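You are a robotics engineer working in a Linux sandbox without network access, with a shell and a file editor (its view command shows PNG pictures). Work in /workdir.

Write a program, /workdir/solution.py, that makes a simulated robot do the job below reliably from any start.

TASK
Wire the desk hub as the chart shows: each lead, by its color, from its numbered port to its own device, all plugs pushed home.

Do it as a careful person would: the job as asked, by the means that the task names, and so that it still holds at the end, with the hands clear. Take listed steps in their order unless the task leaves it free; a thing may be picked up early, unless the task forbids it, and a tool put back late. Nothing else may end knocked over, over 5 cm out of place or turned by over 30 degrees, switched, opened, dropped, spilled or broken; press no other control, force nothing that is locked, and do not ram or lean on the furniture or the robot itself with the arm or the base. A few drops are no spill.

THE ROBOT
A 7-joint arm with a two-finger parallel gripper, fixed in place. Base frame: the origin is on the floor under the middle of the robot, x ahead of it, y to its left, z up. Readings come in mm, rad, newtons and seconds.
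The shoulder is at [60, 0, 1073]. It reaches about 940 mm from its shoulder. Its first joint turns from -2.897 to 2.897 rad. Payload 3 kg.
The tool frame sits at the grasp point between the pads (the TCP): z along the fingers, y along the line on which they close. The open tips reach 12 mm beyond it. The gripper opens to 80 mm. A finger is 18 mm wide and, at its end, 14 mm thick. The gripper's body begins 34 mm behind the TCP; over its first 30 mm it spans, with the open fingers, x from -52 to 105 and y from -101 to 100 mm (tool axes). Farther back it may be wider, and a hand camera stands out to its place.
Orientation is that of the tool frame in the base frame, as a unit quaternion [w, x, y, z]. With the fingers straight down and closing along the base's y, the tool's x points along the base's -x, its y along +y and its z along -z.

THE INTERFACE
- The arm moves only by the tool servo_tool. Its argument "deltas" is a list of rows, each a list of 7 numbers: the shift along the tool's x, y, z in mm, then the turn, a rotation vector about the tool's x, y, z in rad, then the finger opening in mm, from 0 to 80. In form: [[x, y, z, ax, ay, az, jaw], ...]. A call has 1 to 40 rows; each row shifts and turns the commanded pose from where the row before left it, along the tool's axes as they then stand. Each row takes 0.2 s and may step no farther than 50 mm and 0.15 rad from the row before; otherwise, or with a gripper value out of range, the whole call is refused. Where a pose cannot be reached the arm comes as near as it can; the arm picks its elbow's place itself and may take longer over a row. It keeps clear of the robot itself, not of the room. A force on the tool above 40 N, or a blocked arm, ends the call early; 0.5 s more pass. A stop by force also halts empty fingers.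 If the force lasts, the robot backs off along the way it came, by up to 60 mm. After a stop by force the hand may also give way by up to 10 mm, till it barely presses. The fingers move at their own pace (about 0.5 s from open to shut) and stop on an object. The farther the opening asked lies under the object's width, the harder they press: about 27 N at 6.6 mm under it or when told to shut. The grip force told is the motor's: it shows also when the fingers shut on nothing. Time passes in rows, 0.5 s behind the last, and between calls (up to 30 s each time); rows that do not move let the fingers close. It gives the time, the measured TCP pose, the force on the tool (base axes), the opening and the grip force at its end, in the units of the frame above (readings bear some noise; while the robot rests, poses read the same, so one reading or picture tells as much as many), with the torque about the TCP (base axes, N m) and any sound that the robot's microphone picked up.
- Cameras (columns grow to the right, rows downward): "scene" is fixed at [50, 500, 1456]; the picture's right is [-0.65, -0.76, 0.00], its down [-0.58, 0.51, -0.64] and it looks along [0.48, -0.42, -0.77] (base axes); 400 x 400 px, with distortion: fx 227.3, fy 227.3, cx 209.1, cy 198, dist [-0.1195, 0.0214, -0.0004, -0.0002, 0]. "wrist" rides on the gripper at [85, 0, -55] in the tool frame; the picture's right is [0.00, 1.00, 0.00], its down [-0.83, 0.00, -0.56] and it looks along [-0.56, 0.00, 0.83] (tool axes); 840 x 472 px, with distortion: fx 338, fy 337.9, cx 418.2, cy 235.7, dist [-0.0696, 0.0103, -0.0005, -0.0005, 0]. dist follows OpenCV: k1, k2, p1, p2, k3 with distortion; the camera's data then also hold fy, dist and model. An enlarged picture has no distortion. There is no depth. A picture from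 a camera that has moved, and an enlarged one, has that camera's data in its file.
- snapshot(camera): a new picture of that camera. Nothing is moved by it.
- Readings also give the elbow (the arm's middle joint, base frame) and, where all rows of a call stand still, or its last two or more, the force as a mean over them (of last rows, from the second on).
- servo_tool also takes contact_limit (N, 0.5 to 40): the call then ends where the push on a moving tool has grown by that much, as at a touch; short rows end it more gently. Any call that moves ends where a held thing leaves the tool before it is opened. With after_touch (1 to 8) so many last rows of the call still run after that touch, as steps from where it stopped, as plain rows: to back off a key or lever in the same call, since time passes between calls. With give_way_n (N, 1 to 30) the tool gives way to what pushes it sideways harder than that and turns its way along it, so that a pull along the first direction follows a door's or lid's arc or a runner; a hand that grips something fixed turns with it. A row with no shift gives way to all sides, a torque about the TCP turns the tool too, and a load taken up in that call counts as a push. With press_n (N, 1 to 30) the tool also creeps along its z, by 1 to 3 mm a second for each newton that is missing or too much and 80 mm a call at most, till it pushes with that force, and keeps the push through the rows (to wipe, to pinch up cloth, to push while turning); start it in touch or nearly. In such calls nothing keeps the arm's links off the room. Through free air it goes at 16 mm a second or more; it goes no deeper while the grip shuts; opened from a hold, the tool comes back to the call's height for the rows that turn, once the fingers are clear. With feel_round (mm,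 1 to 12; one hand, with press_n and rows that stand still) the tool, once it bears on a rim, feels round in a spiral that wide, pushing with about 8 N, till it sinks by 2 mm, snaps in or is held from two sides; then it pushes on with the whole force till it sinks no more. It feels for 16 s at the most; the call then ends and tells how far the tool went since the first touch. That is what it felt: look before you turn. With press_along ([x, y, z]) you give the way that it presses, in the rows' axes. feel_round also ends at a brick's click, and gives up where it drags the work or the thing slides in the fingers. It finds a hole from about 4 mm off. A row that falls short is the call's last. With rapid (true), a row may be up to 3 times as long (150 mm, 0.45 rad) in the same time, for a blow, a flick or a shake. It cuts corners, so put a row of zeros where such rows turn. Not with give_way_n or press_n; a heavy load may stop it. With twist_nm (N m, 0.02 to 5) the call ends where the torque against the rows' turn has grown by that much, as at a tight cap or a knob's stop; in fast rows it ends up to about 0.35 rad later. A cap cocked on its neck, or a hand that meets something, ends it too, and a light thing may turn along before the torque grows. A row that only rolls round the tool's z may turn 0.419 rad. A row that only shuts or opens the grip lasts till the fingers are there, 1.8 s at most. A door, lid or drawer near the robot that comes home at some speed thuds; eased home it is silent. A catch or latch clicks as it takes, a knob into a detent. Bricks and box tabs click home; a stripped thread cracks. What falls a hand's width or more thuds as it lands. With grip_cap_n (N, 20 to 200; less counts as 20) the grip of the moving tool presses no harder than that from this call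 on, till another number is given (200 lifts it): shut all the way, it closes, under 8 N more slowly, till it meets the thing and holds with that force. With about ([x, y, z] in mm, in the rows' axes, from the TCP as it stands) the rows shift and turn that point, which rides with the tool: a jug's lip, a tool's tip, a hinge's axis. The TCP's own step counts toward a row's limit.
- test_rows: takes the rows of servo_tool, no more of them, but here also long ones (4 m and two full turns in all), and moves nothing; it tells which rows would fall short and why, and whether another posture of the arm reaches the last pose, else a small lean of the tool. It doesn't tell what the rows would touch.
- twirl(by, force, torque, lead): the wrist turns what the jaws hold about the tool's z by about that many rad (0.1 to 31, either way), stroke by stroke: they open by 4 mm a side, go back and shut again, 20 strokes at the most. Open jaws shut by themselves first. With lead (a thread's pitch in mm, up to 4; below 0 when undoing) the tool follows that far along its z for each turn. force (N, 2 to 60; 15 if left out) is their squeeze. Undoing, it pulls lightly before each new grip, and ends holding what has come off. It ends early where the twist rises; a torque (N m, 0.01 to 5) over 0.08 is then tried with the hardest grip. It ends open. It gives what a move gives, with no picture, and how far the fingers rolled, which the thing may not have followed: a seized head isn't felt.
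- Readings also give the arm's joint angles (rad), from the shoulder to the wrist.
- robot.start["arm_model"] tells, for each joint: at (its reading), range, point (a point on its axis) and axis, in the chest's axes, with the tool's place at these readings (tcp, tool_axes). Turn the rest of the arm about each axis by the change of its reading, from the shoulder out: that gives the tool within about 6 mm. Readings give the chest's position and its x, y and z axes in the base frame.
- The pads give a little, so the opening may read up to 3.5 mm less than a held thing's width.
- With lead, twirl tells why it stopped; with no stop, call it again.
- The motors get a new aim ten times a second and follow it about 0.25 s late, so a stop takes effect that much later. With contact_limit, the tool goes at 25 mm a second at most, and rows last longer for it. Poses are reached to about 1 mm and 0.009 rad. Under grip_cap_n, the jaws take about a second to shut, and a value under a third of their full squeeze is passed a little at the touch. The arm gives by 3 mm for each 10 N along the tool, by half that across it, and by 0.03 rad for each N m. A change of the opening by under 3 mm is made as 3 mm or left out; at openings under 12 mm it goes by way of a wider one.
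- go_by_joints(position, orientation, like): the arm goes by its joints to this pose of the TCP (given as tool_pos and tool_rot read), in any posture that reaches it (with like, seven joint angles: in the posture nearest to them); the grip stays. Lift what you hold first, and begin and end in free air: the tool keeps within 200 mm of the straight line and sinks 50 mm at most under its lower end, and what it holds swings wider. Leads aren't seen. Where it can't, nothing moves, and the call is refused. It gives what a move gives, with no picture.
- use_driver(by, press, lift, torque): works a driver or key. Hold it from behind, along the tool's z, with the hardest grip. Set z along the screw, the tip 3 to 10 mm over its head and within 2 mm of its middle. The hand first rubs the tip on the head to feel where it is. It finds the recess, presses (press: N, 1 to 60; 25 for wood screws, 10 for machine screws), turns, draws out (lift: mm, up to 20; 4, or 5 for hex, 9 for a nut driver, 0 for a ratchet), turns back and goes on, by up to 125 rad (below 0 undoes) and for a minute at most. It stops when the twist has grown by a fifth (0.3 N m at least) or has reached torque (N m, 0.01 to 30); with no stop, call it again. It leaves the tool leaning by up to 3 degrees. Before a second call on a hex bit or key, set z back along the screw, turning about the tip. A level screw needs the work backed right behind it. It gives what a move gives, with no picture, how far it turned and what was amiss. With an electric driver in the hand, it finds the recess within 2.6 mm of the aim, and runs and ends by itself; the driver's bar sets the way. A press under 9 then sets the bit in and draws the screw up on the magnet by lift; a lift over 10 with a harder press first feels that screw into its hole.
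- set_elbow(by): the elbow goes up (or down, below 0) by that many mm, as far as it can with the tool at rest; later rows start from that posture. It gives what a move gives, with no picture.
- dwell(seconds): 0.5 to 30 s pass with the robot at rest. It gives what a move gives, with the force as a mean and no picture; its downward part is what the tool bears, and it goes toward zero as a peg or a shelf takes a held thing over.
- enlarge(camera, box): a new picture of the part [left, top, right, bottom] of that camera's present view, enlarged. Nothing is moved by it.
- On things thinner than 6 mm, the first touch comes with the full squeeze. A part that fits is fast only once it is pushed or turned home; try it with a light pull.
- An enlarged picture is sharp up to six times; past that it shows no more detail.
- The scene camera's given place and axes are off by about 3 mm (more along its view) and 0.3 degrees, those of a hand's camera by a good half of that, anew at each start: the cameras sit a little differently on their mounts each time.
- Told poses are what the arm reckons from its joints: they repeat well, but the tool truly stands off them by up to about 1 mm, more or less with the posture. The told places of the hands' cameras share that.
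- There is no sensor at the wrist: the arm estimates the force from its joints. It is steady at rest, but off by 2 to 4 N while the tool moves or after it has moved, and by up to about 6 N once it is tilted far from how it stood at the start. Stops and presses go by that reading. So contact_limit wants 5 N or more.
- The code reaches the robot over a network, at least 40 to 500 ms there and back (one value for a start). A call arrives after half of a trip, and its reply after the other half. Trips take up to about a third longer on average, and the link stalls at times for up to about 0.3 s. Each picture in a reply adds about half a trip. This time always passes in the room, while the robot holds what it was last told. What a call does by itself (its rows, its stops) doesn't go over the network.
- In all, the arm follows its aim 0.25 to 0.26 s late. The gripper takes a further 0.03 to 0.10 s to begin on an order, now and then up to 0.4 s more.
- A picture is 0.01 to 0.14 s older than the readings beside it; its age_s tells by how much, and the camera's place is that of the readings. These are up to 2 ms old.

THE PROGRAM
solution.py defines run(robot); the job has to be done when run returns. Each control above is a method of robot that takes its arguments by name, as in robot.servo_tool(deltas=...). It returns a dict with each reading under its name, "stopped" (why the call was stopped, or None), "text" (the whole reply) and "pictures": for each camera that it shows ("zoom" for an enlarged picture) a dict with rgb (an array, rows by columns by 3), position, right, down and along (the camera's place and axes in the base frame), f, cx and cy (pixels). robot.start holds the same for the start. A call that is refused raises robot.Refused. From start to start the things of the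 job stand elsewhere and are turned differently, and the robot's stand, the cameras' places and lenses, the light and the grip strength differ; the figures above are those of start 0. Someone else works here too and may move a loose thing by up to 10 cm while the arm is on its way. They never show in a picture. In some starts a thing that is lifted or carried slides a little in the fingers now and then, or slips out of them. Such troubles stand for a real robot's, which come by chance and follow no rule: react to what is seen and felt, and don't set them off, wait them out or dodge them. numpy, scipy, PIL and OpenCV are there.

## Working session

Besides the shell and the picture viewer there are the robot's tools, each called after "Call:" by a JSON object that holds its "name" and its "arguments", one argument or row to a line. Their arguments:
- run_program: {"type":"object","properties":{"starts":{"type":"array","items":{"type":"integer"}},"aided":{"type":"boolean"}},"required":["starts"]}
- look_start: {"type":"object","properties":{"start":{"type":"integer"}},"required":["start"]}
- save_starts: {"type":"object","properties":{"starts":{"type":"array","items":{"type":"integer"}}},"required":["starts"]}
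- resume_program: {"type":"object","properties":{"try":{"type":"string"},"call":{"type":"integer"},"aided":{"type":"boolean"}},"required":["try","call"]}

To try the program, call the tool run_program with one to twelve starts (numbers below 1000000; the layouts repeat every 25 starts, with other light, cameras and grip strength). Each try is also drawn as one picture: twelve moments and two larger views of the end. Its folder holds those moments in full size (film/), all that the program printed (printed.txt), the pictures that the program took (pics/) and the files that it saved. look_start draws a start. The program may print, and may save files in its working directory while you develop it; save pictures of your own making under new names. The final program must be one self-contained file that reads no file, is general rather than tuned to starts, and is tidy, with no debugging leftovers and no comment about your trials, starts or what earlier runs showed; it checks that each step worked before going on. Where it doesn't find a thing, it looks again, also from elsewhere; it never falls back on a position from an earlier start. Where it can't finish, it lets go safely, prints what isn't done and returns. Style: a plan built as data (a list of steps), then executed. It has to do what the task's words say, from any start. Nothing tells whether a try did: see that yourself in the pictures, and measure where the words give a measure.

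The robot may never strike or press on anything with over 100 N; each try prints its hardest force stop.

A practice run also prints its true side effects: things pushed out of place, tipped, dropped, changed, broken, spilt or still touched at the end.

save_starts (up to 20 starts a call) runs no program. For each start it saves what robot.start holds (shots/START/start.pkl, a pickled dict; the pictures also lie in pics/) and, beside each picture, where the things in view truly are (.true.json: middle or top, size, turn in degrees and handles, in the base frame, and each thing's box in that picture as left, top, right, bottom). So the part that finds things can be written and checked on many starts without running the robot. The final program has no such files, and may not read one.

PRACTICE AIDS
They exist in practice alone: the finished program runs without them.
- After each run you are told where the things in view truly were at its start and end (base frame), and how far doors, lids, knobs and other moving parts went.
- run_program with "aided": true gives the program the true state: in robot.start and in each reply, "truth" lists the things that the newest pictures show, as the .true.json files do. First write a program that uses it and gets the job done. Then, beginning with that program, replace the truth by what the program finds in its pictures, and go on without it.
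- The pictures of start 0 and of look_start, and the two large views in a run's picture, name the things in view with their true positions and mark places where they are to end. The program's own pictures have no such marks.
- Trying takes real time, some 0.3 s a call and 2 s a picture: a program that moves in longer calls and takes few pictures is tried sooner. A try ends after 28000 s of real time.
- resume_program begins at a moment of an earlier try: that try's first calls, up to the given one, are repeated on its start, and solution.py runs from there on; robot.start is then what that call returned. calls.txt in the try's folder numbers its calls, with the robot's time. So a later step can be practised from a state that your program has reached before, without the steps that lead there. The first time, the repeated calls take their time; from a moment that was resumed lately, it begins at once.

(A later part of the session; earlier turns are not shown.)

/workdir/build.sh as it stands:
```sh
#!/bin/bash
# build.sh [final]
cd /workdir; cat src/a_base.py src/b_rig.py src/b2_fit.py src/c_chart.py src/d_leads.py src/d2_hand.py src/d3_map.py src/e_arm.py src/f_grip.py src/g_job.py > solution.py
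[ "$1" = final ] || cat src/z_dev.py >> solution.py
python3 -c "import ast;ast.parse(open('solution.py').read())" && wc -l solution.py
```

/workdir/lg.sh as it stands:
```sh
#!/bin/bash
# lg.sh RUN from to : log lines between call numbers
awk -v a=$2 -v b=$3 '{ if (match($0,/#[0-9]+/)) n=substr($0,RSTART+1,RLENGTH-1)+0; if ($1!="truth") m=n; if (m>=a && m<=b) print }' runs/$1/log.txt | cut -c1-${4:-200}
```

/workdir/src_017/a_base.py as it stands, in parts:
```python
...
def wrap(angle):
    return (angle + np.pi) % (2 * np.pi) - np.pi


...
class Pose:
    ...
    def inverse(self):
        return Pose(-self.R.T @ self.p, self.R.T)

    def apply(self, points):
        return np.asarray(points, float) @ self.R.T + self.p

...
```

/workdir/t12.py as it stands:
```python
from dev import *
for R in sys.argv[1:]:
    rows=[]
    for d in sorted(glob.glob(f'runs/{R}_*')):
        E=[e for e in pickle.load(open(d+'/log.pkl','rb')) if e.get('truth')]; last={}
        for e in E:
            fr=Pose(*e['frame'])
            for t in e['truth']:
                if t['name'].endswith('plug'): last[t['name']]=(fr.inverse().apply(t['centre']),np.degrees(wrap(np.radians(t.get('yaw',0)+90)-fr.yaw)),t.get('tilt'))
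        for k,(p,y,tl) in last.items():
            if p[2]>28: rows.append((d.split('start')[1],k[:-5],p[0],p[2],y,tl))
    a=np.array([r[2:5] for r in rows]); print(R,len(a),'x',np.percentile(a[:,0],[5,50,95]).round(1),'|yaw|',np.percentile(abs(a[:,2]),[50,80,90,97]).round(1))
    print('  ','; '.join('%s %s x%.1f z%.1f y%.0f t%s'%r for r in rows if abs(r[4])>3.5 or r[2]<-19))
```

```bash
cd /workdir && ./build.sh final >/dev/null; for d in runs/01[1-5]_start*; do grep -H -B3 'passed its limit' $d/log.txt | grep -E 'passed its limit' | cut -c1-210; done; cat mp.py
```

```text
runs/011_start7/log.txt:      #485 t1007 servo p[-155.1 -295.6   79.9] F[14.5 -0.5 -7. ] w14.9   stopped in row 3: the force on the tool passed its limit at 55 N (the readings are from after the stop); the c 
runs/011_start9/log.txt:      #278 t445 servo p[-13.4 259.6  36.3] F[-2.3 -0.9 -1.1] w13.1 {'contact_limit': 30}  stopped in row 5: the force on the tool passed its limit at 40 N (the readings are from after th
runs/014_start2/log.txt:      #511 t882 servo p[-157.3  129.6  124.3] F[ 6.1 -2.1 -1.4] w9.3  pop stopped in row 4: the force on the tool passed its limit at 62 N (the readings are from after the stop); the c 
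runs/014_start2/log.txt:      #512 t884 servo p[-145.2  125.5  123.3] F[-1.2  0.5  1.1] w73.5  pop stopped in row 1: the force on the tool passed its limit at 44 N (the readings are from after the stop); the c 
runs/014_start4/log.txt:      #85 t183 servo p[-74.9  58.6  31.7] F[0.2 1.3 0.5] w16.0 {'contact_limit': 6}  stopped in row 16: the force on the tool passed its limit at 71 N (the readings are from after the st
runs/014_start4/log.txt:      #473 t879 servo p[-162.3  142.3  132.2] F[11.2 -3.7 -7.2] w6.5  pop stopped in row 4: the force on the tool passed its limit at 54 N (the readings are from after the stop); the c 
runs/014_start4/log.txt:      #474 t883 servo p[-142.5  132.1  125.6] F[ 7.  -1.1 -4.5] w68.0   stopped in row 1: the force on the tool passed its limit at 44 N (the readings are from after the stop); the c 
runs/014_start8/log.txt:      #432 t728 servo p[-195.3 -176.7  121.5] F[-0.1 -1.3 -0.4] w15.7  pop stopped in row 4: the force on the tool passed its limit at 54 N (the readings are from after the stop); the c 
import sys,pickle,cv2,numpy as np
# mp.py RUN cols start[:n] ... ; -g for grip maps
run,cols=sys.argv[1],int(sys.argv[2]); kind='gripmap' if '-g' in sys.argv else 'map'; ims=[]
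for a in [a for a in sys.argv[3:] if a[0]!='-']:
    s,*ns=a.split(':'); E=[e for e in pickle.load(open(f'runs/{run}_start{s}/log.pkl','rb')) if e['kind']==kind]
    if ns: E=[min((e for e in E if e['n']>=int(n)),key=lambda e:e['n']) for n in ns]
    for e in E:
        im=cv2.imdecode(e['png'],1); cv2.putText(im,s,(4,16),0,.5,(0,255,255),1); ims.append(im)
h=max(i.shape[0] for i in ims); w=max(i.shape[1] for i in ims)
ims=[np.pad(i,((0,h-i.shape[0]+2),(0,w-i.shape[1]+2),(0,0)),constant_values=90) for i in ims]
while len(ims)%cols: ims.append(np.zeros_like(ims[0]))
im=np.vstack([np.hstack(ims[i:i+cols]) for i in range(0,len(ims),cols)]); k=min(1,1500/im.shape[1])
cv2.imwrite('view/a.png',cv2.resize(im,None,fx=k,fy=k,interpolation=cv2.INTER_AREA))grep: runs/012_start10/log.txt: No such file or directory
grep: runs/012_start20/log.txt: No such file or directory
grep: runs/013_start10/log.txt: No such file or directory
```

```bash
cd /workdir && for s in 1 2 6 7 11 12 13 15 3 5 16; do python3 sm.py 017 $s | grep -E 'CROWD|PULL|SLIDE|NOGRIP' | sed "s/^/$s: /" | cut -c1-170; done
```

```text
1: 106 white>LIGHT~to(-180,86) (-211,72,5@-2 m.003) b20t4y0 CROWD11 SLIDE#119 [-225,78@88 -225,103 c7.2 STOP#125 x
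1: 129 white>LIGHT~to(-180,86) (-210,73,6@-1 m.004) b20t4y0 CROWD11 SLIDE#142 [-223,80@89 -236,104 c10.0 x
1: 152 white>LIGHT~to(-180,86) (-216,83,6@3 m.003) b15t29y0 CROWD5 w13.2 lay_down x
1: 379 blue>port5 (-21,-117,6@21 m.002) b23t29y0 CROWD3 SLIDE#397 [-31,-122@-0 -141,-231 c4.4 x
2: 105 green>port4~to(-196,-218) (-186,-252,6@21 m.003) b30t14y0 CROWD11 SLIDE#118 [-201,-251@-69 -226,-214@-69] c1.8 x
2: 136 green>MIC~to(-196,-305) (-165,-309,6@18 m.004) b30t14y0 CROWD12 SLIDE#148 [-180,-307@-72 -216,-307 c9.1 x
2: 447 green>MIC (-111,-203,6@-16 m.004) b15t9y0 CROWD17 PULL#459 [-182,-159@-67 -249,-106 c6.4 w1.8 x
6: 132 orange>port6~to(-150,-24) (-128,-11,6@9 m.004) b20t20y0 CROWD12 SLIDE#144 [-141,-20@-81 -202,-56 c2.1 x
7: 84 yellow>CARDS~to(-150,335) (-16,306,6@-5 m.004) NOGRIP PULL#98 [-74,311@-5 -171,318 c2.8 w2.2 x
7: 198 orange>port6~to(-106,-24) (-81,-35,6@-18 m.007) b15t29y-12 CROWD10 SLIDE#210 [-101,-30@-0 -137,-54 c3.4 x
7: 424 red>port1 (-132,-25,6@-63 m.008) b30t4y26 CROWD21 SLIDE#443 [-144,-14@27 -192,-26 c10.6 STOP#448 x
7: 452 red>port1 (-140,-25,6@-66 m.008) b15t14y-26 CROWD15 SLIDE#464 [-151,-14@24 -199,-26 c15.4 STOP#469 x
7: 473 red>port1 (-147,-25,6@-68 m.007) b15t14y-26 CROWD13 blocked z25.4 x
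7: 495 red>port1 (-147,-25,6@-68 m.007) b15t14y-26 CROWD13 SLIDE#508 [-157,-13@22 -194,-25@22] c18.7 x
7: 517 red>port1 (-154,-21,6@-76 m.010) b15t14y-26 CROWD13 w16.4 H[1,0.2,1.1,p7,e0.77] OK
11: 196 red>DRIVE (-134,99,6@15 m.003) b17t29y0 SLIDE#208 [-148,94@15 -196,70 c1.3 x
12: 106 orange>port6~to(-90,32) (-97,-10,7@-9 m.006) b23t4y0 CROWD6 SLIDE#118 [-112,-14@81 -185,-75 c3.3 STOP#124 x
12: 128 orange>port6~to(-90,32) (-102,-18,6@-11 m.004) b15t29y-26 CROWD5 SLIDE#141 [-116,-14@-11 -189,-63 c5.7 x
12: 396 green>port4 (-105,-47,16@48 m.042) b17t4y-26 CROWD6 SLIDE#408 [-113,-57@-42 -125,27 c5.1 STOP#413 x
12: 507 orange>port6 (-77,132,10@70 m.019) ERR[-14.2,-0.,0.3,7.0] b17t29y-26 CROWD11 w16.4 H[3,0.1,1.0,p6,e0.26] OK
13: 105 white>port2~to(-61,171) (-91,152,6@18 m.009) b20t4y-26 CROWD10 SLIDE#117 [-89,151@18 -175,261 c7.3 STOP#122 x
15: 79 white>port2~to(-76,164) (-134,159,6@35 m.009) b30t4y0 CROWD16 SLIDE#91 [-140,154@35 -116,203 c4.8 x
15: 402 blue>port5 (-13,-115,6@37 m.004) NOGRIP SLIDE#420 [-21,-123@-0 -143,-184 c3.8 x
15: 539 white>LIGHT (-91,214,6@21 m.004) b17t29y0 CROWD15 PULL#551 [-172,180@31 -255,142 c5.4 w2.0 x
3: 394 white>LIGHT (-94,211,6@19 m.016) b20t9y26 CROWD14 PULL#406 [-183,171@38 -265,148 c5.9 w2.1 x
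5: 496 yellow>port3 (-76,269,5@12 m.007) b15t4y-26 CROWD2 w16.1 OK
16: 234 white>port2 (-91,30,5@-15 m.003) b30t4y0 CROWD8 PULL#246 [-187,51@-11 -284,104 c5.5 w2.6 x
```

```bash
cd /workdir && python3 mp.py 017 6 -g 1:106:379 2:105:136:447 6:132 7:198:424 8:430:720:789 12:106:396 13:105 15:79:539 3:394 16:234
```

```text
(no output)
```

View /workdir/view/a.png

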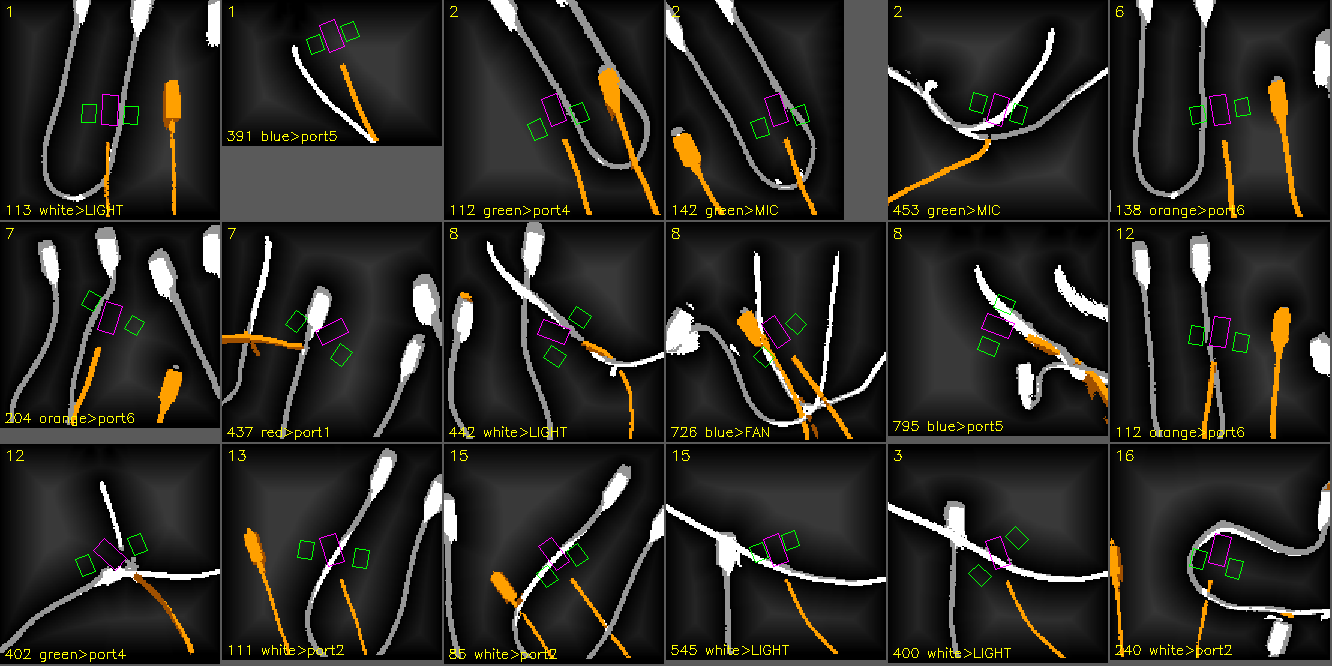

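```bash
cd /workdir && python3 sm.py 017 3 | cut -c1-200 | tail -16; ./lg.sh 017_start3 436 462 200 | grep -v note_plugs; python3 t12.py 017 | tail -15
```

```text
127 blue>port5~to(-91,-112) (-90,-113,6@13 m.004) OK
133 red>DRIVE (-110,74,6@-18 m.004) b20t29y0 w12.9 OK
163 red>port1 (-114,20,6@-69 m.004) b20t20y0 w15.9 OK
194 blue>FAN (-34,-159,6@14 m.003) b28t29y0 w12.9 OK
223 blue>port5 (-87,-106,6@54 m.004) b20t20y0 w15.9 OK
254 orange>VIDEO (-123,-79,5@6 m.004) b20t20y0 w12.9 OK
284 orange>port6 (-126,-14,6@63 m.003) b20t20y0 w15.9 OK
314 green>port4 (-166,-267,5@23 m.004) b20t20y0 w15.9 OK
340 green>MIC (-139,-332,5@-68 m.002) b20t20y0 w12.9 OK
367 white>port2 (-79,151,6@11 m.003) b15t14y0 w15.9 OK
394 white>LIGHT (-94,211,6@19 m.016) b20t9y26 CROWD14 PULL#406 [-183,171@38 -265,148 c5.9 w2.1 x
417 white>LIGHT (-179,202,5@35 m.004) b20t20y0 w12.9 OK
444 yellow>port3 (-62,248,6@-2 m.004) b15t4y-26 w16.2 LOST#458 CARRYFAIL lay_down x
462 yellow>port3 (-66,244,6@-4 m.005) b17t14y-26 w15.9 H[-2,0.0,1.1,p-4,e0.83] OK
488 yellow>CARDS (-116,374,6@73 m.003) b20t20y0 w12.9 OK reseat
   seats #533 red>DRIVE:7.00
      #436 t732 servo p[-34.  165.9  46.6] F[ 0.7 -0.5  0.4] w12.9    
      #437 t733 servo p[-34.1 165.9  46.6] F[ 1.  -0.4  0.4] w12.9    
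      #438 t734 servo p[-34.2 164.4  45.5] F[ 0.4 -0.2  1.2] w12.9    
      #439 t737 servo p[-21.2 165.3  46.2] F[-22.6  -0.8   6.5] w12.9 {'contact_limit': np.float64(32.0)} snap  
      #440 t738 servo p[-21.2 165.3  46.2] F[-16.   -0.    4.8] w12.9    
  < #440 push_home  -> True 
  < #440 plug_in  -> True 
      #441 t739 servo p[-21.2 165.3  46.3] F[-0.3 -1.3  1.2] w18.9    
      #442 t740 servo p[-25.3 165.3  75.9] F[ 1.6 -1.5 -0.2] w18.9    
      #443 t742 servo p[-69.8 164.5 149.5] F[ 1.9  0.2 -0.4] w18.9    
      #444 t743 servo p[-69.4 164.4 149.6] F[ 1.4 -0.6 -0.1] w79.8    
  < #444 connect  -> True 
> #444 connect [ yellow>port3]
  < #450 locate  -> [Plug(yellow [-61.7 247.5   5.9]@-2 w17.5 m0.004 roll-4 pitch-0) [v446 v448 v450]] 
    truth #450 in plug axes [-15.4   0.6  -1. ] dyaw 0.1 tilt 90
  < #450 choose_grip  -> [Hold(b15.0 a8.0 t4.0 y-26) 41.69 0.09] 
      #452 t753 servo p[-76.9 248.9  78.3] F[ 0.8 -1.1  1.5] w41.7    
  < #453 is_still_there  -> True 
      #454 t755 servo p[-77.1 248.6  29.4] F[ 1.6 -1.2  1.1] w41.7    
      #455 t757 servo p[-76.9 247.9  13.2] F[ 1.4 -0.5  2. ] w41.7 {'contact_limit': 6}   
      #456 t758 servo p[-76.9 248.1  13.1] F[ 1.5 -1.   1.6] w16.2    
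  < #456 grasp  -> True 
  < #456 is_covered  -> False 
  > #456 plug_in [ yellow>port3 Hold(b15.1 a7.6 t4.0 y0)]
  < #456 way_over  -> [[-85.  248.1  88. ]@-28 [-80.1  17.   88. ]@-0] 
      #457 t759 servo p[-77.1 248.1  27.3] F[ 1.8 -1.2 -0.6] w16.2 {'contact_limit': 9.0}   
      #458 t762 servo p[-83.4 247.1  77.8] F[ 1.9 -0.8 -0.2] w0.0 {'contact_limit': 9.0}  stopped in row 4: the held thing left the tool; the commanded pose is now the measured one 
  < #458 carry  -> False 
  < #458 plug_in  -> False 
  < #458 free_place  -> [-115.2   10.     5.5]@-0 
  > #458 lay_down [ yellow>port3 Hold(b15.1 a7.6 t4.0 y0) [-115.2   10.     5.5]@-0 88.00]
      #459 t764 servo p[-83.4 247.1  77.8] F[ 1.2 -1.1 -0.3] w14.1    
      #460 t765 servo p[-91.2 247.1 107.7] F[ 1.7 -0.9 -0.3] w14.1    
      #461 t766 servo p[-112.   247.   149.3] F[ 1.4 -1.1 -0.7] w14.1    
      #462 t768 servo p[-111.6  246.9  149.6] F[ 0.9 -1.3 -0.7] w79.8    
  < #462 lay_down  -> None 
  < #462 connect  -> False 
> #462 connect [ yellow>port3]
017 129 x [-17.8 -16.1 -14.9] |yaw| [0.1 1.  1.  2. ]
   15 red small x-16.5 z36.2 y4 t90; 2 orange wide x-15.9 z35.7 y180 t90; 3 red small x-18.2 z32.9 y8 t98
```

```bash
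cd /workdir && cat > t19.py <<'EOF'
# t19.py RUNDIR 'red small' : timeline of a plug's true pose
from dev import *
r,name=sys.argv[1],sys.argv[2]+' plug'; last=None
for e in pickle.load(open(f'runs/{r}/log.pkl','rb')):
    if e['kind'] in('snapshot','enlarge') and e['n']>40:
        fr=Pose(*e['frame'])
        for t in e['truth'] or []:
            if t['name']==name:
                v=np.r_[fr.inverse().apply(t['centre']),np.degrees(wrap(np.radians(t['yaw']+90)-fr.yaw)),t['tilt']]
                if last is None or np.abs(v-last).max()>1.2: print(e['n'],np.round(v,1))
                last=v
EOF
python3 t19.py 017_start3 'red small'; python3 t19.py 017_start15 'red small'|tail -4; python3 t19.py 015_start0 'red small'|tail -4;  python3 t19.py 015_start10 'red small'|tail -4; ./lg.sh 017_start3 146 163 200;  ./lg.sh 017_start3 515 560 200
```

```text
52 [-126.    79.6    4.9  -16.9   90. ]
155 [-50.2 340.6  28.9   0.1  90. ]
166 [-17.2 341.7  35.9   0.1  90. ]
385 [-18.2 338.7  35.9   8.1  90. ]
536 [-18.2 338.7  32.9   8.1  98. ]
122 [-79.4  86.2   5.2 -32.   90. ]
334 [-49.  341.4  29.2  -1.   90. ]
343 [-16.5 340.   36.2   0.   91. ]
532 [-16.5 338.6  36.2   4.   90. ]
275 [-48.5 341.7  28.8  -0.1  95. ]
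285 [-15.3 341.   35.8  -0.1  90. ]
601 [-16.  338.8  35.8   6.9  90. ]
762 [-16.7 339.6  33.8   4.9  96. ]
286 [-15.2 340.   36.5   1.9  89. ]
311 [-15.2 340.   36.5   3.9  90. ]
328 [-15.2 339.   36.5   5.9  91. ]
615 [-15.2 338.   33.5   8.9  97. ]
      #146 t213 servo p[-129.7   80.    30.5] F[ 1.3 -1.1 -1.2] w13.8 {'contact_limit': 9.0}   
      #147 t216 servo p[-129.8   79.3   87.7] F[ 1.  -0.7 -1.1] w12.9 {'contact_limit': 9.0}   
      #148 t222 servo p[-118.6  145.3  189.8] F[ 0.6 -0.5  0.2] w12.9 {'contact_limit': 9.0}   
      #149 t225 servo p[-106.8  209.9  189.7] F[ 0.6 -1.4  0.1] w12.9 {'contact_limit': 9.0}   
      #150 t228 servo p[-95.7 275.7 189.8] F[ 0.2 -1.7  0. ] w12.9 {'contact_limit': 9.0}   
      #151 t235 servo p[-84.6 341.3  89.7] F[ 0.7 -1.3  0.8] w12.9 {'contact_limit': 9.0}   
      #152 t236 servo p[-84.4 340.9  88.4] F[-0.2 -0.9  0.2] w12.9 {'contact_limit': 9.0}   
      #153 t238 servo p[-53.7 341.6  68.8] F[ 0.3 -1.7  1.4] w12.9 {'contact_limit': 9.0}   
  < #153 carry  -> True 
      #154 t240 servo p[-53.5 340.3  40. ] F[ 0.1 -0.6  0.7] w12.9 {'contact_limit': 9.0}   
  < #154 carry  -> True 
  < #155 fit_held_plug  -> [-33.6 340.3  28.8]@0 slip [-0.2 -0.  -0.1] pitch 0.0 edges 0.69
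    socket off [0.  0.1 0. ]
  < #155 line_up  -> [-19.9 341.1  47.3]@-0 
      #156 t243 servo p[-30.6 341.   48. ] F[-0.2  0.1  0.4] w12.9    
      #157 t244 servo p[-30.5 341.   47. ] F[ 1.4 -1.   1.3] w12.9    
      #158 t246 servo p[-19.8 341.3  47. ] F[-18.4  -2.5   4.1] w12.9 {'contact_limit': np.float64(32.0)} snap  
      #159 t247 servo p[-19.8 341.3  47. ] F[-13.1  -2.5   3. ] w12.9    
  < #159 push_home  -> True 
  < #159 plug_in  -> True 
      #160 t249 servo p[-19.8 341.2  46.9] F[-0.9 -1.1  0.1] w18.9    
      #161 t250 servo p[-24.2 340.9  76.6] F[ 0.5 -0.5  0.5] w18.9    
      #162 t252 servo p[-70.1 341.2 149.8] F[1.3 0.1 0. ] w18.9    
      #163 t253 servo p[-69.7 341.2 149.8] F[ 2.1 -0.1  0. ] w80.1    
  < #163 connect  -> True 
> #163 connect [ red>port1]
      #515 t861 servo p[-70.2 253.3 149.1] F[ 1.2 -0.3  0.2] w18.9    
      #516 t862 servo p[-70.5 253.6 150.1] F[ 1.5 -1.1  0.5] w79.8    
  < #516 connect  -> True 
    seat yellow CARDS [2.0, 0.0, 0.05]
    seat red DRIVE [2.0, 10.0, 0.03]
    seat yellow port 3 [1.0, 0.0, 0.04]
    seat white LIGHT [2.0, 0.0, 0.02]
    seat red port 1 [1.0, 0.0, 0.03]
    seat white port 2 [2.5, 0.0, 0.02]
    seat green port 4 [0.5, 0.0, 0.03]
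    seat orange port 6 [1.5, 0.0, 0.04]
    seat green MIC [1.0, 0.0, 0.03]
    seat blue port 5 [1.0, 0.0, 0.05]
    seat orange VIDEO [2.0, 0.0, 0.04]
    seat blue FAN [0.5, 0.0, 0.05]
  > #524 reseat [ red>DRIVE 7.00]
      #528 t880 servo p[-36.8 340.2  79. ] F[ 1.2 -1.5  0.1] w18.6    
      #529 t882 servo p[-33.2 341.   49.5] F[ 0.9 -1.1  0.5] w18.6 {'contact_limit': 6}  stopped in row 9: the force on the tool changed by as much as was asked; the commanded pose now lies on the ro 
      #530 t883 servo p[-32.8 340.2  49.9] F[ 1.2 -0.8  0.2] w18.6    
      #531 t885 servo p[-41.3 339.8  79.2] F[ 0.4 -1.   0.4] w18.6    
      #532 t886 servo p[-70.4 340.5 149.7] F[ 1.4 -0.3  0.1] w18.6    
      #533 t887 servo p[-70.1 340.5 149.7] F[ 1.2 -1.1  0.1] w79.5    
  < #533 reseat  -> None 
  < #533 check_seats  -> {yellow>CARDS:2.00 red>DRIVE:7.00 yellow>port3:1.00 white>LIGHT:2.00 red>port1:1.00 white>port2:2.50 green>port4:0.50 orange>port6:1.50 green>MIC:1.00 blue>port5:1.00 orange>V
cpu 49.470781828999996 sounds {'snap': 12}
```

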